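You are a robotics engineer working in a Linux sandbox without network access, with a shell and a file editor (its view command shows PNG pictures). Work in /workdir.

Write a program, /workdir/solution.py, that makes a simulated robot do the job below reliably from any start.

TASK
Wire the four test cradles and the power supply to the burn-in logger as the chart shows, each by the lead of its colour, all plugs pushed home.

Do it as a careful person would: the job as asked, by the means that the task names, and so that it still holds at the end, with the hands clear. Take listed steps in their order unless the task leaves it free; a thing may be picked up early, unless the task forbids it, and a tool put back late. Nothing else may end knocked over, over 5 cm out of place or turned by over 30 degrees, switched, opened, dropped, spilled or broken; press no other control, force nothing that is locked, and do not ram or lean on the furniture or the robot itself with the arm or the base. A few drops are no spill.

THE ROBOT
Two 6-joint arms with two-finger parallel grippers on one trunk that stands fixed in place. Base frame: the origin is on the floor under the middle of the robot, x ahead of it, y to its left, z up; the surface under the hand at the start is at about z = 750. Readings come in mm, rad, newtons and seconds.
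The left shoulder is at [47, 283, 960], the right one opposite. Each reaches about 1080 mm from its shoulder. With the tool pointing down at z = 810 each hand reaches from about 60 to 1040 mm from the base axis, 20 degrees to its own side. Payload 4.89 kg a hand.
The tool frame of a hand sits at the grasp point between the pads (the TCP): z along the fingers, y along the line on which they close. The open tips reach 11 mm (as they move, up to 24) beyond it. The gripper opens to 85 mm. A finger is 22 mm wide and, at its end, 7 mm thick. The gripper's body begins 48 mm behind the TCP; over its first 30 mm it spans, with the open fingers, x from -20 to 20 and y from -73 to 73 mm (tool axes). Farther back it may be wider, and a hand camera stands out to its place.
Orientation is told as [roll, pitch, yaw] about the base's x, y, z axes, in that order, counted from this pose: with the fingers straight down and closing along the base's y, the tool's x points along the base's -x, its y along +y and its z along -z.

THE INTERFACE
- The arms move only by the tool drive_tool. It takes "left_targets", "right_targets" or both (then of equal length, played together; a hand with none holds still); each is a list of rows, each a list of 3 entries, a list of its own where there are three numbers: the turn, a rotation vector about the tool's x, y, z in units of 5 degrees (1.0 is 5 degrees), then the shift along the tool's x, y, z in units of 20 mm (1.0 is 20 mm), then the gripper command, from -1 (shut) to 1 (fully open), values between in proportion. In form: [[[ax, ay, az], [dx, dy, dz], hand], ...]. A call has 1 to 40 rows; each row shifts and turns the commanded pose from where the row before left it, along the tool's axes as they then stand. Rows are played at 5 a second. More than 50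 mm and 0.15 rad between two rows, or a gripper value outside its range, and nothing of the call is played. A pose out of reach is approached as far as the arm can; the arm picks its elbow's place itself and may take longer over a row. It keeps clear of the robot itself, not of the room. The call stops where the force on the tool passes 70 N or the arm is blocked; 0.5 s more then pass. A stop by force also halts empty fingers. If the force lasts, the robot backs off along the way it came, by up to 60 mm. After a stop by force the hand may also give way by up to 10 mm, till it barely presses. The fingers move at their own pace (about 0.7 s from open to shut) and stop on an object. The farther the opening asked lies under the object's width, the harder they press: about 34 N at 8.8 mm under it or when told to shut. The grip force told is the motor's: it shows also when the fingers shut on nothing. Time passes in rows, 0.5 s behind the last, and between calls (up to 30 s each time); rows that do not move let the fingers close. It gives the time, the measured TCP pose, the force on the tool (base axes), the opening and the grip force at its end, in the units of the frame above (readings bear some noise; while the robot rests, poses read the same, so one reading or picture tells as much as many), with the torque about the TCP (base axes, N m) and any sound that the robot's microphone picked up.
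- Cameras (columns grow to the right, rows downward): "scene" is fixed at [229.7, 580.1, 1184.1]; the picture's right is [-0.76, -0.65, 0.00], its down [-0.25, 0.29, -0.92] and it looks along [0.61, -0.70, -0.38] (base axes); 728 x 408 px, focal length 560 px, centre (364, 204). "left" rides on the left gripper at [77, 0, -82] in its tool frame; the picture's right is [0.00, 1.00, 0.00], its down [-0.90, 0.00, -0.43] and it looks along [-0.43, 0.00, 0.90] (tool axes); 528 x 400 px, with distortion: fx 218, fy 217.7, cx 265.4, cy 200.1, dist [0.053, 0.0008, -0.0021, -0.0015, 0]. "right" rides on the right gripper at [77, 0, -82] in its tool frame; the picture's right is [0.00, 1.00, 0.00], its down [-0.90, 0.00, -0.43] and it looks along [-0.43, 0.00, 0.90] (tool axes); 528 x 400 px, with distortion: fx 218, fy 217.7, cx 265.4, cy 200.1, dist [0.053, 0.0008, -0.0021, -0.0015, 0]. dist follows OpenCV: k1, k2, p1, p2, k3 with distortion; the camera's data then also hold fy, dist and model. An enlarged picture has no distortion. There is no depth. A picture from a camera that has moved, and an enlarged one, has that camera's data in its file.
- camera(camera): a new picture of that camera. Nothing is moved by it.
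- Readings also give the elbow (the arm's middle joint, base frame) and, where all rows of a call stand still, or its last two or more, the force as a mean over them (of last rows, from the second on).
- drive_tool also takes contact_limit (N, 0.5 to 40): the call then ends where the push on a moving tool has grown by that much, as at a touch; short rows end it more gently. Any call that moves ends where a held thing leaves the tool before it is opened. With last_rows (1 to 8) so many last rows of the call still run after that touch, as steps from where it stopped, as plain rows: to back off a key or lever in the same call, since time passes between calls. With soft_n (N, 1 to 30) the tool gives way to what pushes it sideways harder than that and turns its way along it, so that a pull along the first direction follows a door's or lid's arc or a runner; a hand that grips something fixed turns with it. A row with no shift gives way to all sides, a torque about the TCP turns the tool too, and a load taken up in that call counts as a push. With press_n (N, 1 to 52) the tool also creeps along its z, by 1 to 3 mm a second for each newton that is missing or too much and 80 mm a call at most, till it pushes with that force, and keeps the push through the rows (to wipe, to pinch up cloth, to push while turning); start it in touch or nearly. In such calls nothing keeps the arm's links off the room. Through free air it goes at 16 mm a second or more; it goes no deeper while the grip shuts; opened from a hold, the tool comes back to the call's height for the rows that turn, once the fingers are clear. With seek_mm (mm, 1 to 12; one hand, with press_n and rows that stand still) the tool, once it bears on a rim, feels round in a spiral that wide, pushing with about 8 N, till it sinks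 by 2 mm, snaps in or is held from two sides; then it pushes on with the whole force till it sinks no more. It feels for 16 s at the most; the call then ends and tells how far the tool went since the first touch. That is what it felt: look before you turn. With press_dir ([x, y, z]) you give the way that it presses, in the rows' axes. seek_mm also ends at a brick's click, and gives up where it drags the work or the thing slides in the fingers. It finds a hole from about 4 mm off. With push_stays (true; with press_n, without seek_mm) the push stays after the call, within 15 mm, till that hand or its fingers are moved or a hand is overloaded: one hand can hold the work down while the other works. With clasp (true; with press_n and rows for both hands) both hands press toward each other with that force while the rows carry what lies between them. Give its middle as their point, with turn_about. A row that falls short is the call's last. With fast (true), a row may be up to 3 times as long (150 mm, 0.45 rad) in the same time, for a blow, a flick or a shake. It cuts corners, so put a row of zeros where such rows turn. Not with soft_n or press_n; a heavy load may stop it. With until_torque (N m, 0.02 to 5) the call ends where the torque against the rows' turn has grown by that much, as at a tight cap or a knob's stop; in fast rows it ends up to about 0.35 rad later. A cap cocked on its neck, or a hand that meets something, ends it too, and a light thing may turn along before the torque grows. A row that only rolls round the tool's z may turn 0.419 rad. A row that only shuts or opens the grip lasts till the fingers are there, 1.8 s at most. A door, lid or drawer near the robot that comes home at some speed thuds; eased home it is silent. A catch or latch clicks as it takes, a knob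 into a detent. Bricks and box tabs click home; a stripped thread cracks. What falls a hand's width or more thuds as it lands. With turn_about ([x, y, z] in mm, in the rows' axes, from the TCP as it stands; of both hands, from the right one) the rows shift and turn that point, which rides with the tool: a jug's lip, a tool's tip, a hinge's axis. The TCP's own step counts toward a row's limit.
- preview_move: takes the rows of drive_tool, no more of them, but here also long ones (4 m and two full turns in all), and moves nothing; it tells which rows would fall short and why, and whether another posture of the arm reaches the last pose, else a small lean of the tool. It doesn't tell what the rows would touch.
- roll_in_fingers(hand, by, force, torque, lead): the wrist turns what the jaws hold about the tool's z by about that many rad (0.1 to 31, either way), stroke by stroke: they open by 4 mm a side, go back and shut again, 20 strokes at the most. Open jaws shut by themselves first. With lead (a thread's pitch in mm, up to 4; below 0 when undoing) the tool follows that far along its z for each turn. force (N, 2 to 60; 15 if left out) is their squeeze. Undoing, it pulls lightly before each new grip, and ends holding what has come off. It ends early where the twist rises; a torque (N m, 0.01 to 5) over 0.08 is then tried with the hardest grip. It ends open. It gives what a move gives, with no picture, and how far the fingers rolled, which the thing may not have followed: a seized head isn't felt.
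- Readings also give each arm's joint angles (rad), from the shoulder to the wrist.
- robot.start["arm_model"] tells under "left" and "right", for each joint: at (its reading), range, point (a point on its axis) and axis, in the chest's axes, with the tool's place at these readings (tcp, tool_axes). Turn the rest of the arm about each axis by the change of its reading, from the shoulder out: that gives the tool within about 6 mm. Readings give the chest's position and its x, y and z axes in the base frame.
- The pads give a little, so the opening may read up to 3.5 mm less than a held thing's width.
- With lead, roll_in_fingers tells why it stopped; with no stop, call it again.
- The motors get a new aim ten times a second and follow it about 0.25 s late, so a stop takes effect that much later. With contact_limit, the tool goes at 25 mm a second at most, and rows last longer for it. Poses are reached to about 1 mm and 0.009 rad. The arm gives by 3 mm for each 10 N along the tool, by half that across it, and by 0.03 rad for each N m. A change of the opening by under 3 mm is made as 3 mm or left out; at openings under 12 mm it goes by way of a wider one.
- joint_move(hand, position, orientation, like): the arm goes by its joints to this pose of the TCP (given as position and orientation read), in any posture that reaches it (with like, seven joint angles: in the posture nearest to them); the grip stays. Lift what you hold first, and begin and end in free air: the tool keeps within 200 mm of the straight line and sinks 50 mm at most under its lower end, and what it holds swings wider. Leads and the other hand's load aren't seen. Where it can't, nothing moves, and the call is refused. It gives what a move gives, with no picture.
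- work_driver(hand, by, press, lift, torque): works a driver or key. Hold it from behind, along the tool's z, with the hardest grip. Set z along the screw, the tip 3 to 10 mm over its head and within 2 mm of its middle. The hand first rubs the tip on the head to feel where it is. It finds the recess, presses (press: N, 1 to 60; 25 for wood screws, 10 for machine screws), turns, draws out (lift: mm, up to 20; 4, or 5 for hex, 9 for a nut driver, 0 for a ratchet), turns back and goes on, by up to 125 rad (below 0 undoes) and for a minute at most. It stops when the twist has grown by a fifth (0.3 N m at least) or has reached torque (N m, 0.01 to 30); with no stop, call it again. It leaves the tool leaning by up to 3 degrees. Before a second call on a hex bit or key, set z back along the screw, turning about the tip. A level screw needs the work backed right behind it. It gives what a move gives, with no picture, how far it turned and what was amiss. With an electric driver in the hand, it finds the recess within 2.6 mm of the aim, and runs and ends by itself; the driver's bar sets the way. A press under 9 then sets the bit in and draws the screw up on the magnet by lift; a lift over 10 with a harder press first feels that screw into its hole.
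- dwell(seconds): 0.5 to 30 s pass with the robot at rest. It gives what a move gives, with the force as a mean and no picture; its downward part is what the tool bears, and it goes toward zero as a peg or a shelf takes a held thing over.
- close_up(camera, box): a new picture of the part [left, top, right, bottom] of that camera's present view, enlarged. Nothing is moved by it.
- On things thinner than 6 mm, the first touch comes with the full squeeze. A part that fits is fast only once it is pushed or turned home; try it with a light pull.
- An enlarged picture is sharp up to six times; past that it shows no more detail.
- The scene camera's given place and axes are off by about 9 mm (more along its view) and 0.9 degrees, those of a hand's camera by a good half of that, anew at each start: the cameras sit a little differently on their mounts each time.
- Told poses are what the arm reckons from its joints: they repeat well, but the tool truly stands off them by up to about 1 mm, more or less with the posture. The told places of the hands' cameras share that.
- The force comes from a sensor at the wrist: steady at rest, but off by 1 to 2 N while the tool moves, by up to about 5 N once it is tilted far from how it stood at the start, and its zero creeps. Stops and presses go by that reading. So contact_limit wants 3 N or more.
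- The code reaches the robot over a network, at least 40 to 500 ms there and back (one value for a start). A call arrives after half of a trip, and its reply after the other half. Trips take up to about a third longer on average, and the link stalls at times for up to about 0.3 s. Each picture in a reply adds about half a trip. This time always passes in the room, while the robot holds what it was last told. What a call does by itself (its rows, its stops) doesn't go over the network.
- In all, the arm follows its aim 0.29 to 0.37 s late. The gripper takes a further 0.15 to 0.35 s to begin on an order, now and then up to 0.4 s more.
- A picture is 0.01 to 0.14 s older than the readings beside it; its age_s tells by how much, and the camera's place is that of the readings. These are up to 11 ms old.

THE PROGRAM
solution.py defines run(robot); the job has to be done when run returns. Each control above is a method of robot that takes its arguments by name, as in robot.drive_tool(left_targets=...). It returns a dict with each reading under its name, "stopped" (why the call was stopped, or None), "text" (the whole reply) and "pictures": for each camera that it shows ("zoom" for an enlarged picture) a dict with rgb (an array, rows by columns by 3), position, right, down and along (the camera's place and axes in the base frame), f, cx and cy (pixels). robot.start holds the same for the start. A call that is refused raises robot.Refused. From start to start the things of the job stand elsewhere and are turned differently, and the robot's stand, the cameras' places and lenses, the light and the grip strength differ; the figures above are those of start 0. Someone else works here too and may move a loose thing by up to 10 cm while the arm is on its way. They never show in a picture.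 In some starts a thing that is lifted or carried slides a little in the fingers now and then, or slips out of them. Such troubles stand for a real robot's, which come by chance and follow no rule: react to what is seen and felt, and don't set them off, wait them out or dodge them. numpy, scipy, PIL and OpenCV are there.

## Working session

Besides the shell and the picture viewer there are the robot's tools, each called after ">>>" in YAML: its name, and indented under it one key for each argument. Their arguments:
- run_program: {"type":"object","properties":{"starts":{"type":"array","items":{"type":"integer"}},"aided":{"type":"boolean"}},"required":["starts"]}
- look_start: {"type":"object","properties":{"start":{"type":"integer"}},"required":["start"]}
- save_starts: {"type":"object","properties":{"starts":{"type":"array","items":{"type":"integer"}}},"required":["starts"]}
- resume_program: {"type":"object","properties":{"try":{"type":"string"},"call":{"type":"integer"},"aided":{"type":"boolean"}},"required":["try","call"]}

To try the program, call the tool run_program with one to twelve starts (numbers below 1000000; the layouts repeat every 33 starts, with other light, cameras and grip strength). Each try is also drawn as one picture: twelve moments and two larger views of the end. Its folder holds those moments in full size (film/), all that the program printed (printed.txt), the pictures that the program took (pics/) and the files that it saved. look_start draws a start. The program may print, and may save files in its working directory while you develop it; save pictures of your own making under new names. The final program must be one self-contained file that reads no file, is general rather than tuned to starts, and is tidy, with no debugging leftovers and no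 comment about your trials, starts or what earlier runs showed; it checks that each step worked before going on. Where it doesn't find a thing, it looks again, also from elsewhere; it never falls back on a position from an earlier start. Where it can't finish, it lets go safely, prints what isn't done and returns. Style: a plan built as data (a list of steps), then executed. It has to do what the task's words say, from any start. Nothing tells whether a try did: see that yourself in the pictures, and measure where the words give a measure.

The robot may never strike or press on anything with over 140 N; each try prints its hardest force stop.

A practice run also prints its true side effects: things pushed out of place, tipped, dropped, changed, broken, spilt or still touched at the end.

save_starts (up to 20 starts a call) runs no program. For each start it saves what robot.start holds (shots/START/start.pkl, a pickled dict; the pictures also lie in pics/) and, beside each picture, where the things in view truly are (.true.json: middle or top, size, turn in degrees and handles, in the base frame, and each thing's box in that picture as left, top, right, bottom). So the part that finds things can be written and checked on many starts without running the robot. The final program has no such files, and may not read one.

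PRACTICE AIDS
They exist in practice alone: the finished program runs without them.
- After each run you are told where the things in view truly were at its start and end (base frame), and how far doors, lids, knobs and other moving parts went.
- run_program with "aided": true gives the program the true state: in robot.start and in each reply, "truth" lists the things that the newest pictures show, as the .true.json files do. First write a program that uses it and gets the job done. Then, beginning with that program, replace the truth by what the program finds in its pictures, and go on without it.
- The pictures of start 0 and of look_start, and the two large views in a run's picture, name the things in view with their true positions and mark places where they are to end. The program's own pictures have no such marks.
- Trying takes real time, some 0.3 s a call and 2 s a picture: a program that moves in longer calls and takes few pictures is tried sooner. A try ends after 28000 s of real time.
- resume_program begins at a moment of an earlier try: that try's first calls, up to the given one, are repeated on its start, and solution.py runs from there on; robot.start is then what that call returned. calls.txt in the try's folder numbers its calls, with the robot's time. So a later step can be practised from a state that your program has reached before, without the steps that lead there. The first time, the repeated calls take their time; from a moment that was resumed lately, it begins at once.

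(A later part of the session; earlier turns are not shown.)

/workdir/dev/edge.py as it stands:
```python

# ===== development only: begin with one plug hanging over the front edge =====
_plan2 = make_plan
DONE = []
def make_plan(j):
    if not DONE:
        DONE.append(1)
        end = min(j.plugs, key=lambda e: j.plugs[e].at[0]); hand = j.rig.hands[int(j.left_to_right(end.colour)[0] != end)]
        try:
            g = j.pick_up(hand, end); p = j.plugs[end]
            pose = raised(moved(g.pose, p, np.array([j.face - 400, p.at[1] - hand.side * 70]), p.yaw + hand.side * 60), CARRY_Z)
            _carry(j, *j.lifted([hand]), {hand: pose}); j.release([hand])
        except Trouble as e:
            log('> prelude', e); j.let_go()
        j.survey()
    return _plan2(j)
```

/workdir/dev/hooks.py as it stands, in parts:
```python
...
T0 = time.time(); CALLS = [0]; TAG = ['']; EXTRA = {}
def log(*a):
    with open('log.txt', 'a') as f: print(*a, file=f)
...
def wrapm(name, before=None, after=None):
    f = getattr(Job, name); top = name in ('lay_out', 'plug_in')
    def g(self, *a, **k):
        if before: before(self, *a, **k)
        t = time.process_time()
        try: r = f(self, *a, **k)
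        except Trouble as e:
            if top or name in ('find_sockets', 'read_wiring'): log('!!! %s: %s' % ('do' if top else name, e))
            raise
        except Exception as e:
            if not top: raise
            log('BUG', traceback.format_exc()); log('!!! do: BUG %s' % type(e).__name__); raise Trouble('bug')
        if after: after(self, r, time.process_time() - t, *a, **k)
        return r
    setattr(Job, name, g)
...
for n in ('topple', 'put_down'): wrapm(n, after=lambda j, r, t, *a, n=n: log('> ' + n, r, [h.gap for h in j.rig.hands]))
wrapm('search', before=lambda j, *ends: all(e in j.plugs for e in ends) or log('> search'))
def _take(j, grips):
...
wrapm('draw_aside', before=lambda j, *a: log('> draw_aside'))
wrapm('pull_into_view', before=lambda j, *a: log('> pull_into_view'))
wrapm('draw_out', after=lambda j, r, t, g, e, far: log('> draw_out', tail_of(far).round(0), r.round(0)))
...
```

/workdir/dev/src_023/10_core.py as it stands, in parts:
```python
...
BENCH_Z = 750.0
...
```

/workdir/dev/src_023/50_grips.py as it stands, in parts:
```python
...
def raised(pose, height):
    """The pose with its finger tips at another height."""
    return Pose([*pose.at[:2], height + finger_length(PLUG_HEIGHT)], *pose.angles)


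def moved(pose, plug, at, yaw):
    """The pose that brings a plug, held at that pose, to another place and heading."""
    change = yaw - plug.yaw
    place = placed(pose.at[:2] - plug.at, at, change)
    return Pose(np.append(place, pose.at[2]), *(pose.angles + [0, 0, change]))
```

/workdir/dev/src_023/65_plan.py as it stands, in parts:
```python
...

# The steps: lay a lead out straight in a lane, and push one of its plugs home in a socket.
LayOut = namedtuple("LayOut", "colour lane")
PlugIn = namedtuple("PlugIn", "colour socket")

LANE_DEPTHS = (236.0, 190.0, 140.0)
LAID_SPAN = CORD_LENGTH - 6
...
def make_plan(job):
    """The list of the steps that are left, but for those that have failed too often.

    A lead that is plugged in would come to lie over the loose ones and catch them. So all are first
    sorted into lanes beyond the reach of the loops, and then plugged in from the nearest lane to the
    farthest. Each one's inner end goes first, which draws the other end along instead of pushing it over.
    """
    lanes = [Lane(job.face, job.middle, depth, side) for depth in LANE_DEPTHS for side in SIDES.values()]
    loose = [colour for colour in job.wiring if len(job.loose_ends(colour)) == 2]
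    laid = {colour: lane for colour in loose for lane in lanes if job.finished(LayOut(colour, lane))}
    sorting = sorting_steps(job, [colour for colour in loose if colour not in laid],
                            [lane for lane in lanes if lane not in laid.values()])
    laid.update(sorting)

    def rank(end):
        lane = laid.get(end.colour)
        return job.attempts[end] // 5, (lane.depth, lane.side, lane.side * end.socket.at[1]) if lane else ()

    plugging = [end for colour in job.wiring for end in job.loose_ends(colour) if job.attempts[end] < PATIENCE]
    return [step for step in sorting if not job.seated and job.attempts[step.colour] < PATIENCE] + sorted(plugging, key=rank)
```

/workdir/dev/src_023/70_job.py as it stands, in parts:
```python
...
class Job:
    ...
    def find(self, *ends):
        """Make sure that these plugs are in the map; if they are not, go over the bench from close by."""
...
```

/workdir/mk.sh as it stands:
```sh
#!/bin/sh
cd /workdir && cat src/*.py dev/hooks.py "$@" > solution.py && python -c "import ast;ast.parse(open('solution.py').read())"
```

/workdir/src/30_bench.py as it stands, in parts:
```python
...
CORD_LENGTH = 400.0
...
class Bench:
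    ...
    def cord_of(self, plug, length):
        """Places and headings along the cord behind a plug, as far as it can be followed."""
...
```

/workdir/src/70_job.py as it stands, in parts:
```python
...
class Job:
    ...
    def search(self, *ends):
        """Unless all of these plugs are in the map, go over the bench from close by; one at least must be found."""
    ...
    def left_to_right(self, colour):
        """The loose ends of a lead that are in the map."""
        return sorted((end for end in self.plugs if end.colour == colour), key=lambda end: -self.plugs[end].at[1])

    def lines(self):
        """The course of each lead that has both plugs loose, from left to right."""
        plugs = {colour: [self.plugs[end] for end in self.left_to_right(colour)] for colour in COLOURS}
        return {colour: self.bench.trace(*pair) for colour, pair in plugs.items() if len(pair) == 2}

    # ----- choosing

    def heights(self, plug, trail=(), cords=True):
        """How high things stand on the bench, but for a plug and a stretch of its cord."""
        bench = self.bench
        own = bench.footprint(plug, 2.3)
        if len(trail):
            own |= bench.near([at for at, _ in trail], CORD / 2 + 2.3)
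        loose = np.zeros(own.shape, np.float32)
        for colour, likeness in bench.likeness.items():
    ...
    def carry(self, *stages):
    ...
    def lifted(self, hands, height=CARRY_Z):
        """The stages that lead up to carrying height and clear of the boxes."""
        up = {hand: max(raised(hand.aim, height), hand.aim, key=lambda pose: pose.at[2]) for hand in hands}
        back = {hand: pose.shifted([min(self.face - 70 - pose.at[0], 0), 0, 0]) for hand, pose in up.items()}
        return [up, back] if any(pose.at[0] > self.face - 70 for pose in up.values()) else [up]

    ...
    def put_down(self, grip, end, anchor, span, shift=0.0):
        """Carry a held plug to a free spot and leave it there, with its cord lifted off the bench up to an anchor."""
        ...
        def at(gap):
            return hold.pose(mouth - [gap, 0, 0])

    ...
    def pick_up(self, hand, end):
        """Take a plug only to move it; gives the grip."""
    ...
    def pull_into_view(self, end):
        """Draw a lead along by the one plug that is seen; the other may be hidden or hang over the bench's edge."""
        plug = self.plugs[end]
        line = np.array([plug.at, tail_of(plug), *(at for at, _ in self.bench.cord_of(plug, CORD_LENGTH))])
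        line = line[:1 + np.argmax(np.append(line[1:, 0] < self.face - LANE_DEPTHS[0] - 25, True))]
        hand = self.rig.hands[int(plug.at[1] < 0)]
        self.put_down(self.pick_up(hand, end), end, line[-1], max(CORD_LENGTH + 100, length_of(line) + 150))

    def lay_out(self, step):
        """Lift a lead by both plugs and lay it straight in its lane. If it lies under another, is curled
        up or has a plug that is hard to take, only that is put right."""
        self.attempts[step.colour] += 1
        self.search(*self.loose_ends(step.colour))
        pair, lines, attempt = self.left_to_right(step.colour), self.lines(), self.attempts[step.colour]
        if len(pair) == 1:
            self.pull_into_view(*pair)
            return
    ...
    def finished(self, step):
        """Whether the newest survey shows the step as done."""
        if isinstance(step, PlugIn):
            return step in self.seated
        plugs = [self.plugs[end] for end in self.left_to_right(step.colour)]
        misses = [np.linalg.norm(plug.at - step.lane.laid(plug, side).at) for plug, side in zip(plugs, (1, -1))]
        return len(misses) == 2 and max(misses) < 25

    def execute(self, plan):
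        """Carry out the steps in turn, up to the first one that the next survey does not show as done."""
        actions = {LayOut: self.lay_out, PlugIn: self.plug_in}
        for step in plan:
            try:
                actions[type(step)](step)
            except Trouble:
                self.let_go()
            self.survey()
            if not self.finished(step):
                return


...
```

```bash
cd /workdir; diff dev/src_023/70_job.py src/70_job.py | head -150; ls runs | tail -22; for d in runs/025_*; do echo $d; grep -E '^> survey|^===|^!!!|prelude' $d/log.txt | head -4 | cut -c1-330; done
```

```text
2a3
> # The force in newtons at which a move gives way, and the cost of a grip that has to push a cord aside.
3a5
> CRAMPED = 22.0
140,141c142,143
<     def find(self, *ends):
<         """Make sure that these plugs are in the map; if they are not, go over the bench from close by."""
---
>     def search(self, *ends):
>         """Unless all of these plugs are in the map, go over the bench from close by; one at least must be found."""
149c151
<         if not all(end in self.plugs for end in ends):
---
>         if not any(end in self.plugs for end in ends):
244c246
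<             choice.append(best_of(body, self.heights(plug, cords=False), 22))
---
>             choice.append(best_of(body, self.heights(plug, cords=False), CRAMPED))
259c261
<     def free_spot(self, grip, end, anchor, span):
---
>     def free_spot(self, grip, end, anchor, span, shift=0.0):
262a265
>         Other things being equal, it lies at the given shift from where the plug is.
266,267c269,271
<         distance, taut = (np.linalg.norm(places - point, axis=1) for point in (middle_of(plug), anchor))
<         cost = self.crowding(places, plug, 90) + distance / 4 + 100 * (distance < 20)
---
>         distance, miss, taut = (np.linalg.norm(places - point, axis=1)
>                                 for point in (middle_of(plug), middle_of(plug) + shift, anchor))
>         cost = self.crowding(places, plug, 90) + miss / 4 + 100 * (distance < 20)
409c413,414
<             if fronts[k, 0] < self.face - 70 and abs(fronts[k, 1] - self.middle) < 520 and hand.spare_reach(pose) > 20:
---
>             over_bench = 70 < self.face - fronts[k, 0] < LANE_DEPTHS[0] and abs(fronts[k, 1] - self.middle) < 520
>             if over_bench and hand.spare_reach(pose) > 20:
415c420
<     def put_down(self, grip, end, anchor, span):
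---
>     def put_down(self, grip, end, anchor, span, shift=0.0):
417c422
<         hand, spot = grip.hand, self.free_spot(grip, end, anchor, span)[1]
---
>         hand, spot = grip.hand, self.free_spot(grip, end, anchor, span, shift)[1]
489c494,503
<     def uncross(self):
---
>     def draw_aside(self, hand, end):
>         """Make room for the fingers at a plug: move the lead that runs closest past it, by the end on that side."""
>         lines, body = self.lines(), middle_of(self.plugs[end])
>         colour = min(set(lines) - {end.colour}, key=lambda colour: distances([body], lines[colour])[0])
>         line, neighbour = lines[colour][::hand.side], self.left_to_right(colour)[hand.side < 0]
>         stretch = line[:distances(line, [body]).argmin() + 1]
>         away = heading(bearing(stretch[-1] - body))
>         self.put_down(self.pick_up(hand, neighbour), neighbour, stretch[-1] + 8 * away, length_of(stretch) + 50, 90 * away)
> 
>     def uncross(self, attempt):
496,503c510,530
<                 grip = stretch is not None and self.best_grip(end, [hand], False)
<                 if grip:
<                     place = stretch[-1], np.linalg.norm(np.diff(stretch, axis=0), axis=1).sum()
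<                     choices.append((grip.cost + self.free_spot(grip, end, *place)[0] / 6, hand, end, place))
<         if choices:
<             _, hand, end, place = min(choices, key=lambda choice: choice[0])
<             self.put_down(self.pick_up(hand, end), end, *place)
<         return bool(choices)
---
>                 if stretch is not None:
>                     grip = self.best_grip(end, [hand], False) or next(body_grips(hand, self.plugs[end]))._replace(cost=35)
>                     place = stretch[-1], length_of(stretch)
>                     cost = grip.cost + self.free_spot(grip, end, *place)[0] / 2 + 4 * len(self.tried[end])
>                     choices.append((cost, grip, end, place))
>         if not choices:
>             return False
>         _, grip, end, place = min(choices, key=lambda choice: choice[0])
>         if grip.cost > CRAMPED + 8 and attempt % 3:
>             self.draw_aside(grip.hand, end)
>         else:
>             self.put_down(self.pick_up(grip.hand, end), end, *place)
>         return True
> 
>     def pull_into_view(self, end):
>         """Draw a lead along by the one plug that is seen; the other may be hidden or hang over the bench's edge."""
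>         plug = self.plugs[end]
>         line = np.array([plug.at, tail_of(plug), *(at for at, _ in self.bench.cord_of(plug, CORD_LENGTH))])
>         line = line[:1 + np.argmax(np.append(line[1:, 0] < self.face - LANE_DEPTHS[0] - 25, True))]
>         hand = self.rig.hands[int(plug.at[1] < 0)]
>         self.put_down(self.pick_up(hand, end), end, line[-1], max(CORD_LENGTH + 100, length_of(line) + 150))
509c536
<         self.find(*self.loose_ends(step.colour))
---
>         self.search(*self.loose_ends(step.colour))
510a538,540
>         if len(pair) == 1:
>             self.pull_into_view(*pair)
>             return
512c542,543
<         if sum(self.bench.covered(line, other).sum() for other in lines.values()) > 0.8 and attempt % 6 and self.uncross():
---
>         beneath = sum(self.bench.covered(line, other).sum() for other in lines.values()) > 0.8
>         if beneath and attempt % 6 and self.uncross(attempt):
539c570
<         self.find(end)
---
>         self.search(end)
023_start237
023_start238
023_start239
023_start240
023_start241
023_start242
023_start243
023_start244
023_start257
024_start277
024_start290
024_start310
024_start323
024_start356
024_start389
024_start422
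025_start245
025_start248
025_start252
025_start254
025_start261
025_start275
runs/025_start245
> survey (1.7s) w-red(787,-327,-92|0.90) n-red(788,141,96|0.88) w-yellow(702,61,100|0.86) n-yellow(783,-400,-80|0.87) w-blue(738,-242,-94|0.88) n-blue(758,226,88|0.90) w-white(680,216,91|0.94) n-white(689,-252,-89|0.95) r-black(816,222,90|0.87) r-black(817,-247,-90|0.87) seated 0 
> survey (1.2s) w-red(788,-327,-92|0.90) n-red(788,141,96|0.88) w-yellow(702,61,100|0.87) n-yellow(784,-400,-79|0.87) w-blue(739,-242,-93|0.87) n-blue(757,226,88|0.90) n-white(638,-167,-28|0.82) r-black(818,-247,-90|0.84) r-black(816,222,89|0.86) seated 0 
=== #43 t=64 real=82 step blue lay y=203 depth 236
!!! do: the plug slipped out
runs/025_start248
> survey (2.1s) w-red(794,-416,-94|0.88) n-red(826,53,85|0.86) w-yellow(613,124,106|0.91) n-yellow(743,-329,-74|0.86) w-blue(749,-265,-82|0.87) n-blue(728,204,89|0.89) w-white(620,22,92|0.93) n-white(644,-448,-88|0.96) r-black(789,-290,-93|0.79) r-black(816,180,86|0.73) seated 0 
> prelude the plug was held back
> survey (1.2s) w-red(793,-415,-94|0.89) n-red(826,52,85|0.86) n-yellow(729,-291,-46|0.87) w-blue(749,-264,-82|0.86) n-blue(727,204,88|0.90) w-white(619,21,92|0.93) n-white(643,-447,-86|0.95) r-black(788,-289,-94|0.76) r-black(815,179,85|0.76) seated 0 
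=== #48 t=85 real=98 step red lay y=153 depth 190
runs/025_start252
> survey (2.0s) w-red(801,-454,-98|0.89) n-red(875,8,78|0.86) w-yellow(757,-6,104|0.85) n-yellow(726,-461,-92|0.86) w-blue(801,-385,-72|0.89) n-blue(662,61,108|0.92) w-white(838,196,74|0.90) n-white(711,-245,-127|0.82) r-black(858,-349,-90|0.82) r-black(849,115,88|0.89) seated 0 
> prelude the plug was held back
> survey (1.2s) w-red(801,-454,-98|0.89) n-red(875,8,78|0.86) w-yellow(757,-6,104|0.85) n-yellow(726,-461,-92|0.85) w-blue(793,-364,-72|0.89) w-white(838,196,74|0.89) n-white(710,-245,-124|0.81) r-black(858,-349,-90|0.78) r-black(849,115,88|0.84) seated 0 
=== #49 t=83 real=100 step red lay y=153 depth 190
runs/025_start254
> survey (1.4s) w-red(799,-262,-86|0.89) n-red(765,207,94|0.89) w-yellow(706,199,92|0.86) n-yellow(713,-270,-90|0.86) w-blue(749,-196,-90|0.90) n-blue(744,273,90|0.89) w-white(702,274,88|0.96) n-white(684,-195,-92|0.98) r-black(808,-146,-90|0.90) r-black(804,324,90|0.84) seated 0 
> survey (1.1s) w-red(799,-261,-86|0.90) n-red(765,207,94|0.89) w-yellow(706,200,92|0.86) n-yellow(713,-269,-88|0.86) w-blue(749,-196,-88|0.90) n-blue(744,273,90|0.90) w-white(646,183,25|0.93) r-black(805,323,89|0.88) r-black(808,-146,-90|0.86) seated 0 
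=== #43 t=65 real=85 step blue lay y=303 depth 236
> survey (1.1s) w-red(799,-262,-86|0.90) n-red(766,207,93|0.89) w-yellow(707,200,92|0.86) n-yellow(713,-270,-89|0.86) w-blue(618,69,-87|0.90) n-blue(617,537,89|0.86) w-white(644,184,24|0.88) r-black(805,324,90|0.86) r-black(808,-148,-89|0.84) seated 0 
runs/025_start261
> survey (1.4s) w-red(811,-384,-83|0.88) n-red(760,81,96|0.89) w-yellow(703,86,96|0.85) n-yellow(747,-379,-80|0.87) w-blue(780,-300,-71|0.89) n-blue(647,147,98|0.92) w-white(693,219,88|0.97) n-white(689,-241,-76|0.98) r-black(818,-308,-88|0.89) r-black(812,161,91|0.80) seated 0 
> prelude the plug was held back
> survey (1.1s) w-red(811,-384,-83|0.87) n-red(760,81,96|0.89) w-yellow(704,86,95|0.85) n-yellow(747,-379,-80|0.87) w-blue(760,-250,-56|0.90) w-white(693,220,90|0.96) n-white(689,-241,-76|0.97) r-black(813,160,90|0.81) r-black(818,-308,-88|0.88) seated 0 
=== #49 t=79 real=108 step white lay y=-251 depth 190
runs/025_start275
> survey (2.0s) n-red(896,97,82|0.85) w-red(863,-368,-90|0.88) w-yellow(762,61,112|0.88) n-yellow(747,-380,-80|0.87) w-blue(789,-185,-92|0.78) n-blue(799,283,88|0.91) w-white(679,168,104|0.91) n-white(792,-285,-82|0.96) r-black(859,161,92|0.85) r-black(878,-305,-88|0.82) seated 0 
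> prelude the plug was held back
> survey (1.4s) n-red(896,97,82|0.85) w-red(862,-367,-90|0.88) w-yellow(762,61,112|0.88) n-yellow(747,-380,-81|0.86) w-blue(789,-184,-90|0.86) n-blue(798,283,90|0.90) n-white(782,-244,-50|0.93) r-black(877,-304,-88|0.81) r-black(859,162,92|0.87) seated 0 
=== #48 t=75 real=99 step yellow lay y=-302 depth 236
```

```bash
cd /workdir; cp -r src dev/src_025; python - <<'EOF'
import re
p='src/70_job.py'; s=open(p).read()
s=s.replace('''    def search(self, *ends):
        """Unless all of these plugs are in the map, go over the bench from close by; one at least must be found."""''','''    def find(self, *ends):
        """Make sure that these plugs are in the map; if they are not, go over the bench from close by."""''')
s=s.replace("        if not any(end in self.plugs for end in ends):\n","        if not all(end in self.plugs for end in ends):\n")
a=s.index("    def pull_into_view"); b=s.index("    def lay_out")
s=s[:a]+'''    def haul_in(self, step):
        """Hoist a lead by one plug until the other, which hangs over the edge, is above the bench, and lay it down."""
        self.attempts[step] += 1
        for end in self.left_to_right(step.colour)[:1]:
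            plug = self.plugs[end]
            grip = self.pick_up(self.rig.hands[int(plug.at[1] < 0)], end)
            edge, anchor = (np.array([self.face - depth, plug.at[1]]) for depth in (BENCH_DEPTH, BENCH_DEPTH / 2))
            way = [raised(moved(grip.pose, plug, at, plug.yaw), BENCH_Z + CORD_LENGTH + 90) for at in (edge, anchor)]
            self.carry(*self.lifted([grip.hand]), *({grip.hand: pose} for pose in way))
            self.put_down(grip, end, anchor, CORD_LENGTH + 35)

'''+s[b:]
s=s.replace("self.search(","self.find(")
s=s.replace('''        if len(pair) == 1:
            self.pull_into_view(*pair)
            return
''','')
s=s.replace('''    # ----- choosing
''','''    def hangs(self, colour):
        """Whether only one plug of a lead is in the map, with a cord that runs over the bench's front edge."""
        trails = [self.bench.cord_of(self.plugs[end], CORD_LENGTH) for end in self.left_to_right(colour)]
        return len(trails) == 1 and any(self.face - at[0] > BENCH_DEPTH - 12 for at, _ in trails[0])

    # ----- choosing
''')
s=s.replace('''            return step in self.seated
        plugs''','''            return step in self.seated
        if isinstance(step, HaulIn):
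            return not self.hangs(step.colour)
        plugs''')
s=s.replace("actions = {LayOut:","actions = {HaulIn: self.haul_in, LayOut:")
open(p,'w').write(s)
p='src/65_plan.py'; s=open(p).read()
s=s.replace('''# The steps: lay a lead out straight in a lane, and push one of its plugs home in a socket.
''','''# The steps: haul in a lead that hangs over the bench's edge, lay one out straight in a lane, and push
# one of its plugs home in a socket.
HaulIn = namedtuple("HaulIn", "colour")
''')
s=s.replace('''LANE_DEPTHS = (''','''BENCH_DEPTH = 265.0
LANE_DEPTHS = (''')
s=s.replace('''    laid = {colour: lane for''','''    hauling = [HaulIn(colour) for colour in loose if job.hangs(colour) and job.attempts[HaulIn(colour)] < 4]
    if hauling:
        return hauling
    laid = {colour: lane for''')
open(p,'w').write(s)
p='dev/hooks.py'; s=open(p).read()
s=s.replace("wrapm('search'","wrapm('find'").replace("wrapm('pull_into_view', before=lambda j, *a: log('> pull_into_view'))","wrapm('haul_in', before=lambda j, st: log('=== #%d t=%.0f real=%.0f step %s haul' % (CALLS[0], j.rig.reading['clock'], time.time() - T0, st.colour)))")
s=s.replace("top = name in ('lay_out', 'plug_in')","top = name in ('lay_out', 'plug_in', 'haul_in')")
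open(p,'w').write(s)
p='dev/edge.py'; s=open(p).read()
s=s.replace("_carry(j, *j.lifted","j.carry(*j.lifted")
s=s.replace("    return _plan2(j)","    if j.rig.reading['clock'] > 1500: return []\n    return _plan2(j)")
open(p,'w').write(s)
EOF
./mk.sh dev/edge.py; cat sm.py; cat dev/fake.py | head -30
```

```text
import sys,re,glob
# one token for each attempt. lay: K=(styles)   plug: Kl+ ; s shift, c cord, F firm without success
SH={'a finger has wedged a cord':'WEDGE','the fingers missed the plug':'MISS','the fingers caught more than the plug':'MORE','the fingers met something on their way down':'MET','the plug was held back':'HELD','the plug slipped out':'SLIP','there is no room for the fingers':'NOROOM','the plug is not where it was':'GONE','a plug was not found':'NOTFOUND','there is no free spot for the plug':'NOSPOT','an arm was held up on its way':'ARM'}
for run in sorted(sum((glob.glob(a) for a in sys.argv[1:]),[]),key=lambda r:(r[:8],int(r.split('start')[1]))):
    out=[]; cur=None; end=''
    for l in open(run+'/log.txt'):
        m=re.match(r'=== #(\d+) .* step (\w+) (\w+) y=(\S+)',l)
        if m:
            cur=dict(n=m[1],who={'black':'K','red':'R','blue':'B','yellow':'Y','white':'W'}[m[2]]+('=' if m[3]=='lay' else m[3][0] if m[3]!='round' else 'lr'[float(m[4])<150]),how='',res='',x='',sty=''); out.append(cur)
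        elif l.startswith('END'): end=l.split()[-1]
        elif l.startswith('Traceback'): out.append(dict(n='',who='CRASH',how='',res='x',x='',sty=''))
        elif l.startswith('!!!') and not l.startswith('!!! do'): out.append(dict(n='',who=l.strip(),how='',res='x',x='',sty=''))
        elif cur is None: continue
        elif l.startswith('> grip'):
            m=re.search(r'\[\s*(\S+)[^\[]*\] h(\d) cost (\S+)',l)
            if cur['who'][1]!='=': cur['how']='F' if 'FIRM' in l else 'c' if ' w4 ' in l else 's'
            cur['sty']+=('r%d'%abs(float(m[1])) if abs(float(m[1]))>1 else '')+('^' if m[2]!='0' else '')+('!' if float(m[3])>21.9 else '')
        elif l.startswith('> took'): cur['gap']=l.split()[2]
        elif l.startswith('> topple'): cur['x']+='T' if 'True' in l else 't'
        elif l.startswith('> put_down') and cur['who'][1]=='=': cur['x']+='D'
        elif l.startswith('> draw_out'): cur['x']+='O'
        elif l.startswith('> uncross True'): cur['x']+='X'
        elif l.startswith('> draw_aside'): cur['x']+='A'
        elif l.startswith('> pull_into_view'): cur['x']+='V'
        elif l.startswith('> search'): cur['x']+='S'
        elif l.startswith('> UNSEEN'): cur['x']+='U'
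        elif l.startswith('> hold'): cur['x']+='h'
        elif l.startswith('> pushed False'): cur['res']='NOTIN'
        elif l.startswith('> do True'): cur['how']='+'
        elif l.startswith('> do False') and cur['how']=='F': cur['how']='F('+cur.get('gap','')+')'
        elif 'leant' in l and 'LEANT' not in cur['x']: cur['x']+='LEANT'
        elif l.startswith('> close') and 'EDGE' in l: cur['x']+='e'
        elif 'seek_mm' in l: cur['x']+='~'
        elif 'pop' in l and 'heard' in l: cur['x']+='POP'
        elif 'thud' in l and 'heard' in l: cur['x']+='THUD'
        elif l.startswith('!!! do'):
            t=l[8:].strip()
            for k,v in SH.items(): t=t.replace(k,v)
            cur['res']=t.replace(' ','')
    st=int(run.split('start')[1])
    print('%d(%d) %d/10:'%(st,st%33,sum(c['how']=='+' for c in out)),' '.join(c['who']+c['how']+c['sty']+c['x']+(':'+c['res'] if c['res'] else '')+('#'+c['n'] if c['res'] or c['x'] or c['how'] not in ('+','') else '') for c in out),end)
exec(open('/workdir/dev/ld.py').read())
import re,types
def fake(run,n):
    st=pickle.load(open('shots/0/start.pkl','rb')); j=Job(Rig(types.SimpleNamespace(start=st)))
    fs=sorted(glob.glob(run+'/p*_survey_?.pk'),key=lambda f:int(re.search(r'/p(\d+)_',f)[1])); fs=[f for f in fs if int(re.search(r'/p(\d+)_',f)[1])<=n][-4:]
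    ds=[load(f) for f in fs]; mid=np.mean([d['shot'].eye for d in ds],0); j.face=50*round((mid[0]+170)/50)+5; j.middle=25*round(mid[1]/25)
    j.sockets=[Socket(k,None,{None:np.array([j.face,y+j.middle+25,792.])}) for k,y in zip([ROUND,NARROW,NARROW,ROUND,WIDE,WIDE,WIDE,WIDE,NARROW,NARROW],[310,210,105,5,-39.5,-78.5,-117.5,-156.5,-255,-360])]
    j.wiring={c:[j.sockets[i] for i in v] for c,v in dict(black=[0,3],red=[1,5],blue=[2,4],yellow=[8,7],white=[9,6]).items()}
    j.bench=Bench(j.face,j.middle)
    for d in ds: j.enter(d['shot'])
    j.match_plugs(); return j
```

```bash
cd /workdir; sed -i "s/step %s haul'/step %s Haul y=0'/" dev/hooks.py; ./mk.sh dev/edge.py; grep -n "Haul y" solution.py | cut -c1-80
```

```text
1809:wrapm('haul_in', before=lambda j, st: log('=== #%d t=%.0f real=%.0f step %s
```

>>> run_program:
  starts: [245,248,252,254,261,275]
  aided: true

```text
start 245: the program ran to its end; ended at 791 s after 409 calls; force stops 0; side effects: none; picture: runs/026_start245/film.png
truly, at the start (base frame, mm): black lead middle [819.0, -13.0, 752.0]; round black plug middle [819.0, 209.0, 754.0], turned 0.0 degrees; round black plug middle [819.0, -234.0, 754.0], turned -180.0 degrees; red lead middle [798.0, -93.0, 752.0]; narrow red plug middle [793.0, 127.0, 754.0], turned 6.0 degrees; wide red plug middle [789.0, -314.0, 754.0], turned 178.0 degrees; blue lead middle [752.0, -8.0, 753.0]; narrow blue plug middle [760.0, 212.0, 754.0], turned -2.0 degrees; wide blue plug middle [741.0, -230.0, 755.0], turned 176.0 degrees; yellow lead middle [745.0, -169.0, 752.0]; wide yellow plug middle [706.0, 49.0, 754.0], turned 10.0 degrees; narrow yellow plug middle [782.0, -386.0, 754.0], turned -170.0 degrees; white lead middle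 [686.0, -19.0, 752.0]; wide white plug middle [683.0, 203.0, 754.0], turned 1.0 degrees; narrow white plug middle [690.0, -239.0, 754.0], turned -179.0 degrees; scroll wheel middle [920.0, -410.0, 830.0], turned to -0.0 degrees (shut 0.0, open 360.0)
truly, at the end (base frame, mm): black lead middle [757.0, 107.0, 769.0]; round black plug middle [842.0, 260.0, 791.0], turned -90.0 degrees; round black plug middle [842.0, -45.0, 792.0], turned -90.0 degrees; red lead middle [752.0, 14.0, 769.0]; narrow red plug middle [840.0, 159.0, 792.0], turned -90.0 degrees; wide red plug middle [841.0, -128.0, 792.0], turned -90.0 degrees; blue lead middle [729.0, -23.0, 770.0]; narrow blue plug middle [839.0, 54.0, 792.0], turned -90.0 degrees; wide blue plug middle [841.0, -89.0, 792.0], turned -90.0 degrees; yellow lead middle [727.0, -252.0, 770.0]; wide yellow plug middle [841.0, -206.0, 792.0], turned -90.0 degrees; narrow yellow plug middle [840.0, -305.0, 792.0], turned -90.0 degrees; white lead middle [747.0, -298.0, 769.0]; wide white plug middle [841.0, -167.0, 792.0], turned -90.0 degrees; narrow white plug middle [840.0, -411.0, 793.0], turned -90.0 degrees; scroll wheel middle [920.0, -305.0, 830.0], turned to -0.0 degrees (shut 0.0, open 360.0)
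truly, parts that move: scroll wheel turns from 0 (shut) to 360 (open) degrees: -0 at the start, -0 to -0 on the way, -0 at the end; right mouse button turns from 0 (shut) to 1 (open) degrees: -0 at the start, -0 to -0 on the way, -0 at the end; left mouse button turns from 0 (shut) to 1 (open) degrees: -0 at the start, -0 to -0 on the way, -0 at the end; yellow thumb button slides from 0 (shut) to 1 (open) mm: -0 at the start, -0 to -0 on the way, -0 at the end

start 248: the program ran to its end; ended at 1520 s after 646 calls; force stops 0; side effects: none; picture: runs/026_start248/film.png
truly, at the start (base frame, mm): black lead middle [803.0, -55.0, 752.0]; round black plug middle [817.0, 167.0, 754.0], turned -4.0 degrees; round black plug middle [789.0, -276.0, 754.0], turned 176.0 degrees; red lead middle [811.0, -181.0, 752.0]; narrow red plug middle [828.0, 39.0, 754.0], turned -4.0 degrees; wide red plug middle [794.0, -402.0, 754.0], turned 176.0 degrees; blue lead middle [732.0, -31.0, 752.0]; narrow blue plug middle [730.0, 190.0, 754.0], turned -1.0 degrees; wide blue plug middle [747.0, -251.0, 754.0], turned -173.0 degrees; yellow lead middle [679.0, -102.0, 752.0]; wide yellow plug middle [619.0, 111.0, 754.0], turned 16.0 degrees; narrow yellow plug middle [739.0, -314.0, 754.0], turned -164.0 degrees; white lead middle [632.0, -213.0, 752.0]; wide white plug middle [623.0, 9.0, 754.0], turned 3.0 degrees; narrow white plug middle [643.0, -433.0, 754.0], turned -177.0 degrees; scroll wheel middle [920.0, -355.0, 830.0], turned to -0.0 degrees (shut 0.0, open 360.0)
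truly, at the end (base frame, mm): black lead middle [757.0, 59.0, 770.0]; round black plug middle [842.0, 210.0, 792.0], turned -89.0 degrees; round black plug middle [841.0, -95.0, 793.0], turned -90.0 degrees; red lead middle [616.0, 154.0, 752.0]; narrow red plug middle [617.0, 372.0, 754.0], turned -2.0 degrees; wide red plug middle [618.0, -67.0, 754.0], turned -179.0 degrees; blue lead middle [729.0, -69.0, 770.0]; narrow blue plug middle [840.0, 5.0, 792.0], turned -90.0 degrees; wide blue plug middle [841.0, -139.0, 792.0], turned -90.0 degrees; yellow lead middle [662.0, -392.0, 755.0]; wide yellow plug middle [681.0, -612.0, 758.0], turned -162.0 degrees; narrow yellow plug middle [670.0, -177.0, 756.0], turned -51.0 degrees; white lead middle [618.0, -351.0, 752.0]; wide white plug middle [618.0, -130.0, 754.0], turned -2.0 degrees; narrow white plug middle [611.0, -571.0, 754.0], turned 174.0 degrees; scroll wheel middle [920.0, 110.0, 830.0], turned to -0.0 degrees (shut 0.0, open 360.0)
truly, parts that move: scroll wheel turns from 0 (shut) to 360 (open) degrees: -0 at the start, -0 to -0 on the way, -0 at the end; right mouse button turns from 0 (shut) to 1 (open) degrees: -0 at the start, -0 to -0 on the way, -0 at the end; left mouse button turns from 0 (shut) to 1 (open) degrees: -0 at the start, -0 to -0 on the way, -0 at the end; yellow thumb button slides from 0 (shut) to 1 (open) mm: -0 at the start, -0 to -0 on the way, -0 at the end
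not done: a narrow plug of the red lead is not in its socket
not done: a wide plug of the red lead is not in its socket
not done: a narrow plug of the yellow lead is not in its socket
not done: a wide plug of the yellow lead is not in its socket
not done: a narrow plug of the white lead is not in its socket
not done: a wide plug of the white lead is not in its socket

start 252: the program ran to its end; ended at 1540 s after 813 calls; force stops 0; side effects: none; picture: runs/026_start252/film.png
truly, at the start (base frame, mm): black lead middle [851.0, -117.0, 752.0]; round black plug middle [851.0, 102.0, 754.0], turned -2.0 degrees; round black plug middle [859.0, -337.0, 754.0], turned 179.0 degrees; red lead middle [837.0, -223.0, 753.0]; narrow red plug middle [874.0, -6.0, 754.0], turned -11.0 degrees; wide red plug middle [804.0, -442.0, 754.0], turned 171.0 degrees; blue lead middle [729.0, -163.0, 752.0]; narrow blue plug middle [668.0, 48.0, 754.0], turned 17.0 degrees; wide blue plug middle [797.0, -374.0, 754.0], turned -163.0 degrees; yellow lead middle [763.0, -233.0, 754.0]; wide yellow plug middle [762.0, -19.0, 754.0], turned 14.0 degrees; narrow yellow plug middle [728.0, -447.0, 754.0], turned 178.0 degrees; white lead middle [798.0, -35.0, 752.0]; wide white plug middle [836.0, 181.0, 754.0], turned -15.0 degrees; narrow white plug middle [721.0, -236.0, 755.0], turned 143.0 degrees
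truly, at the end (base frame, mm): black lead middle [715.0, -352.0, 752.0]; round black plug middle [714.0, -131.0, 754.0], turned 0.0 degrees; round black plug middle [714.0, -573.0, 754.0], turned 180.0 degrees; red lead middle [785.0, -199.0, 761.0]; narrow red plug middle [744.0, -75.0, 758.0], turned -124.0 degrees; wide red plug middle [891.0, -178.0, 793.0], turned -90.0 degrees; blue lead middle [627.0, -328.0, 556.0]; narrow blue plug middle [629.0, -328.0, 336.0], turned 77.0 degrees; wide blue plug middle [658.0, -333.0, 757.0], turned -96.0 degrees; yellow lead middle [670.0, 153.0, 752.0]; wide yellow plug middle [669.0, 372.0, 754.0], turned 1.0 degrees; narrow yellow plug middle [668.0, -65.0, 754.0], turned 180.0 degrees; white lead middle [703.0, -44.0, 746.0]; wide white plug middle [819.0, 135.0, 754.0], turned -25.0 degrees; narrow white plug middle [617.0, -156.0, 648.0], turned 143.0 degrees; scroll wheel middle [970.0, 110.0, 830.0], turned to -0.0 degrees (shut 0.0, open 360.0)
truly, parts that move: right mouse button turns from 0 (shut) to 1 (open) degrees: -0 at the start, -0 to -0 on the way, -0 at the end; scroll wheel turns from 0 (shut) to 360 (open) degrees: -0 at the start, -0 to -0 on the way, -0 at the end; left mouse button turns from 0 (shut) to 1 (open) degrees: -0 at the start, -0 to -0 on the way, -0 at the end
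not done: a round plug of the black lead is not in its socket
not done: a round plug of the black lead is not in its socket
not done: a narrow plug of the red lead is not in its socket
not done: a narrow plug of the blue lead is not in its socket
not done: a wide plug of the blue lead is not in its socket
not done: a narrow plug of the yellow lead is not in its socket
not done: a wide plug of the yellow lead is not in its socket
not done: a narrow plug of the white lead is not in its socket
not done: a wide plug of the white lead is not in its socket

start 254: the program ran to its end; ended at 1266 s after 651 calls; force stops 0; side effects: none; picture: runs/026_start254/film.png
truly, at the start (base frame, mm): black lead middle [807.0, 88.0, 752.0]; round black plug middle [807.0, 310.0, 754.0], turned 0.0 degrees; round black plug middle [807.0, -134.0, 754.0], turned -180.0 degrees; red lead middle [783.0, -28.0, 752.0]; narrow red plug middle [768.0, 192.0, 754.0], turned 4.0 degrees; wide red plug middle [797.0, -249.0, 754.0], turned -176.0 degrees; blue lead middle [748.0, 38.0, 752.0]; narrow blue plug middle [746.0, 258.0, 754.0], turned 0.0 degrees; wide blue plug middle [748.0, -184.0, 754.0], turned -180.0 degrees; yellow lead middle [710.0, -35.0, 752.0]; wide yellow plug middle [708.0, 186.0, 757.0], turned 2.0 degrees; narrow yellow plug middle [711.0, -255.0, 754.0], turned -179.0 degrees; white lead middle [694.0, 38.0, 752.0]; wide white plug middle [704.0, 260.0, 754.0], turned -3.0 degrees; narrow white plug middle [684.0, -182.0, 754.0], turned 177.0 degrees; scroll wheel middle [920.0, -310.0, 830.0], turned to -0.0 degrees (shut 0.0, open 360.0)
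truly, at the end (base frame, mm): black lead middle [758.0, 207.0, 768.0]; round black plug middle [842.0, 360.0, 792.0], turned -90.0 degrees; round black plug middle [842.0, 55.0, 792.0], turned -90.0 degrees; red lead middle [757.0, 87.0, 771.0]; narrow red plug middle [839.0, 254.0, 791.0], turned -73.0 degrees; wide red plug middle [840.0, -28.0, 791.0], turned -91.0 degrees; blue lead middle [730.0, 73.0, 768.0]; narrow blue plug middle [840.0, 154.0, 792.0], turned -90.0 degrees; wide blue plug middle [840.0, 9.0, 791.0], turned -86.0 degrees; yellow lead middle [727.0, -155.0, 771.0]; wide yellow plug middle [841.0, -106.0, 792.0], turned -90.0 degrees; narrow yellow plug middle [840.0, -205.0, 792.0], turned -90.0 degrees; white lead middle [699.0, -86.0, 761.0]; wide white plug middle [840.0, -69.0, 792.0], turned -85.0 degrees; narrow white plug middle [734.0, -1.0, 754.0], turned -81.0 degrees; scroll wheel middle [920.0, -205.0, 830.0], turned to -0.0 degrees (shut 0.0, open 360.0)
truly, parts that move: scroll wheel turns from 0 (shut) to 360 (open) degrees: -0 at the start, -0 to -0 on the way, -0 at the end; right mouse button turns from 0 (shut) to 1 (open) degrees: -0 at the start, -0 to -0 on the way, -0 at the end; left mouse button turns from 0 (shut) to 1 (open) degrees: -0 at the start, -0 to -0 on the way, -0 at the end; yellow thumb button slides from 0 (shut) to 1 (open) mm: -0 at the start, -0 to -0 on the way, -0 at the end
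not done: a narrow plug of the white lead is not in its socket

start 261: the program ran to its end; ended at 1504 s after 812 calls; force stops 0; side effects: none; picture: runs/026_start261/film.png
truly, at the start (base frame, mm): black lead middle [818.0, -74.0, 752.0]; round black plug middle [815.0, 148.0, 754.0], turned 1.0 degrees; round black plug middle [821.0, -295.0, 754.0], turned -179.0 degrees; red lead middle [788.0, -151.0, 752.0]; narrow red plug middle [763.0, 68.0, 754.0], turned 6.0 degrees; wide red plug middle [811.0, -371.0, 754.0], turned -174.0 degrees; blue lead middle [707.0, -79.0, 753.0]; narrow blue plug middle [651.0, 133.0, 754.0], turned 7.0 degrees; wide blue plug middle [778.0, -288.0, 754.0], turned -161.0 degrees; yellow lead middle [728.0, -147.0, 752.0]; wide yellow plug middle [707.0, 73.0, 754.0], turned 5.0 degrees; narrow yellow plug middle [747.0, -366.0, 754.0], turned -170.0 degrees; white lead middle [673.0, -13.0, 753.0]; wide white plug middle [695.0, 206.0, 754.0], turned -1.0 degrees; narrow white plug middle [688.0, -228.0, 754.0], turned -166.0 degrees
truly, at the end (base frame, mm): black lead middle [757.0, 157.0, 769.0]; round black plug middle [842.0, 310.0, 792.0], turned -90.0 degrees; round black plug middle [842.0, 5.0, 792.0], turned -90.0 degrees; red lead middle [752.0, 64.0, 769.0]; narrow red plug middle [840.0, 209.0, 792.0], turned -90.0 degrees; wide red plug middle [841.0, -78.0, 792.0], turned -90.0 degrees; blue lead middle [604.0, -359.0, 689.0]; narrow blue plug middle [556.0, -363.0, 501.0], turned -6.0 degrees; wide blue plug middle [736.0, -383.0, 765.0], turned -80.0 degrees; yellow lead middle [727.0, -200.0, 770.0]; wide yellow plug middle [841.0, -156.0, 792.0], turned -90.0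 degrees; narrow yellow plug middle [840.0, -255.0, 791.0], turned -90.0 degrees; white lead middle [745.0, -255.0, 773.0]; wide white plug middle [841.0, -117.0, 792.0], turned -90.0 degrees; narrow white plug middle [840.0, -360.0, 791.0], turned -90.0 degrees; scroll wheel middle [921.0, 210.0, 830.0], turned to -0.0 degrees (shut 0.0, open 360.0)
truly, parts that move: scroll wheel turns from 0 (shut) to 360 (open) degrees: -0 at the start, -0 to -0 on the way, -0 at the end; right mouse button turns from 0 (shut) to 1 (open) degrees: -0 at the start, -0 to -0 on the way, -0 at the end; left mouse button turns from 0 (shut) to 1 (open) degrees: -0 at the start, -0 to -0 on the way, -0 at the end
not done: a narrow plug of the blue lead is not in its socket
not done: a wide plug of the blue lead is not in its socket

start 275: the program ran to its end; ended at 1631 s after 931 calls; force stops 0; side effects: none; picture: runs/026_start275/film.png
truly, at the start (base frame, mm): black lead middle [873.0, -71.0, 753.0]; round black plug middle [860.0, 150.0, 754.0], turned 3.0 degrees; round black plug middle [878.0, -292.0, 754.0], turned -178.0 degrees; red lead middle [869.0, -133.0, 752.0]; narrow red plug middle [894.0, 85.0, 754.0], turned -10.0 degrees; wide red plug middle [863.0, -355.0, 754.0], turned 179.0 degrees; blue lead middle [795.0, 50.0, 752.0]; narrow blue plug middle [799.0, 271.0, 754.0], turned -1.0 degrees; wide blue plug middle [790.0, -171.0, 754.0], turned 179.0 degrees; yellow lead middle [772.0, -156.0, 755.0]; wide yellow plug middle [767.0, 51.0, 755.0], turned 22.0 degrees; narrow yellow plug middle [745.0, -366.0, 754.0], turned -171.0 degrees; white lead middle [738.0, -58.0, 752.0]; wide white plug middle [683.0, 157.0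, 754.0], turned 14.0 degrees; narrow white plug middle [791.0, -271.0, 754.0], turned -172.0 degrees; scroll wheel middle [970.0, -410.0, 830.0], turned to -0.0 degrees (shut 0.0, open 360.0)
truly, at the end (base frame, mm): black lead middle [807.0, 107.0, 770.0]; round black plug middle [892.0, 260.0, 792.0], turned -90.0 degrees; round black plug middle [892.0, -45.0, 792.0], turned -90.0 degrees; red lead middle [802.0, 14.0, 768.0]; narrow red plug middle [890.0, 159.0, 791.0], turned -89.0 degrees; wide red plug middle [891.0, -128.0, 792.0], turned -90.0 degrees; blue lead middle [780.0, -23.0, 771.0]; narrow blue plug middle [890.0, 55.0, 793.0], turned -90.0 degrees; wide blue plug middle [891.0, -90.0, 791.0], turned -89.0 degrees; yellow lead middle [780.0, -278.0, 771.0]; wide yellow plug middle [891.0, -206.0, 792.0], turned -90.0 degrees; narrow yellow plug middle [890.0, -305.0, 791.0], turned -90.0 degrees; white lead middle [717.0, -337.0, 745.0]; wide white plug middle [612.0, -289.0, 616.0], turned -61.0 degrees; narrow white plug middle [890.0, -410.0, 792.0], turned -92.0 degrees; scroll wheel middle [970.0, -305.0, 830.0], turned to -0.0 degrees (shut 0.0, open 360.0)
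truly, parts that move: scroll wheel turns from 0 (shut) to 360 (open) degrees: -0 at the start, -0 to -0 on the way, -0 at the end; right mouse button turns from 0 (shut) to 1 (open) degrees: -0 at the start, -0 to -0 on the way, -0 at the end; left mouse button turns from 0 (shut) to 1 (open) degrees: -0 at the start, -0 to -0 on the way, -0 at the end; yellow thumb button slides from 0 (shut) to 1 (open) mm: -0 at the start, -0 to -0 on the way, -0 at the end
not done: a wide plug of the white lead is not in its socket
```

```bash
cd /workdir; python sm.py 'runs/026_*' | cut -c1-900; cat dev/src_023/*.py > solution.py
```

```text
245(14) 10/10: WHs#43 B= W= Y= K=r13r10 R= Kr+ Kl+ Ww+ Wn+ Rw+ Rn+ Yw+ Yn+ Bw+ Bn+ real=1090
248(17) 4/10: YHs:HELD#48 YHs#71 W=DX#94 Y=DX#115 Y=DX#135 W=DX#155 W=eDX#175 B= W=DX#217 K=r10r10 W=DX#259 W= Y=DX#301 Y=ee#321 R=OD#343 R= W=r10 Kl+ Kr+ Bw+ Bn+ YwF(8.8)eT#508 YwF(9.2)eT#528 YwF(8.8)e#547 YwF(8.8)eT#567 YwF(8.8)eT#587 YnF(8.8)eT#606 YnF(8.8)eT#626 real=1925
252(21) 1/10: BHs:HELD#49 BHs:HELD#70 BHs:HELD#90 Y=OD#111 Y= W=:GONE#158 W=:GONE#166 W=:GONE#174 W=:GONE#182 R=OD#190 K=r6 R=OD#238 R=OD#263 R=OD#288 W=:GONE#313 W=:GONE#321 W=:GONE#329 W=:GONE#337 R=:ARM#345 R=:ARM#352 R=:ARM#359 R=:ARM#366 B=S:NOTFOUND#373 B=S:NOTFOUND#396 B=S:NOTFOUND#419 B=S:NOTFOUND#442 W=:GONE#465 W=:GONE#473 W=:GONE#481 W=:GONE#489 R=:ARM#497 R=:ARM#504 R=:ARM#511 R=:ARM#518 B=S:NOTFOUND#525 B=S:NOTFOUND#548 B=S:NOTFOUND#571 B=S:NOTFOUND#594 B=S:NOTFOUND#617 B=S:NOTFOUND#640 B=S:NOTFOUND#663 B=S:NOTFOUND#686 Rw+ RnF(8.8)eT#733 RnF(8.8)eT#753 Rnse#773 RnF(9.2)et#793 real=1988
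254(23) 9/10: WHs#43 B= W=D#88 R= W= Y= K= Kr+ Kl+ Ww+ WnF(9.2)et#271 WnF(8.9)eT#291 WnF(8.9)e#312 WnF(8.9)eT#332 WnF(8.9)eT#352 Rw+ Rn+ Yw+ Yn+ Bw+ Bn+ WnFr10e:HELD#510 WnF(8.9)r13eT#531 WnF(9.2)r15eT#553 WnFr10e:HELD#575 WnFr10:HELD#594 WnS:GONE#617 WnS:GONE#634 real=1950
261(30) 8/10: BHs:HELD#49 BHs:HELD#71 W= R=r10 Y= K=r10r13 B=S:NOTFOUND#183 BHse:HELD#206 W=DX#227 W= B=S:NOTFOUND#270 BHs:HELD#293 W=DX#314 B=S:NOTFOUND#334 B=S:NOTFOUND#357 W=DX#380 W= B=S:NOTFOUND#422 B=S:NOTFOUND#445 B=S:NOTFOUND#468 B=S:NOTFOUND#491 B=S:NOTFOUND#514 B=S:NOTFOUND#537 B=S:NOTFOUND#560 B=S:NOTFOUND#583 Kr+ Kl+ Ww+ Wn+ Rw+ Rn+ Yw+ Yn+ BwS:NOTFOUND#789 real=2260
275(11) 9/10: WHs:SLIP#48 WHs:HELD#64 WHs:HELD#85 Y= B= K=r10OD#151 K=e#177 R=r10OD#200 R= W=S:NOTFOUND#249 W=S:NOTFOUND#272 W=S:NOTFOUND#295 W=S:NOTFOUND#318 W=S:NOTFOUND#341 W=S:NOTFOUND#364 W=S:NOTFOUND#387 W=S:NOTFOUND#410 W=S:NOTFOUND#433 W=S:NOTFOUND#456 W=S:NOTFOUND#479 W=S:NOTFOUND#502 Kr+ Kl+ WwS:NOTFOUND#570 WwS:NOTFOUND#593 WwS:NOTFOUND#616 WwS:NOTFOUND#639 WwS:NOTFOUND#662 WnF(12.7)h~~h~:NOTIN#685 Wn+r10h#732 Rw+ Rn+ Yw+ Yn+ Bw+ Bn+h~~#874 WwS:NOTFOUND#908 real=2262
```

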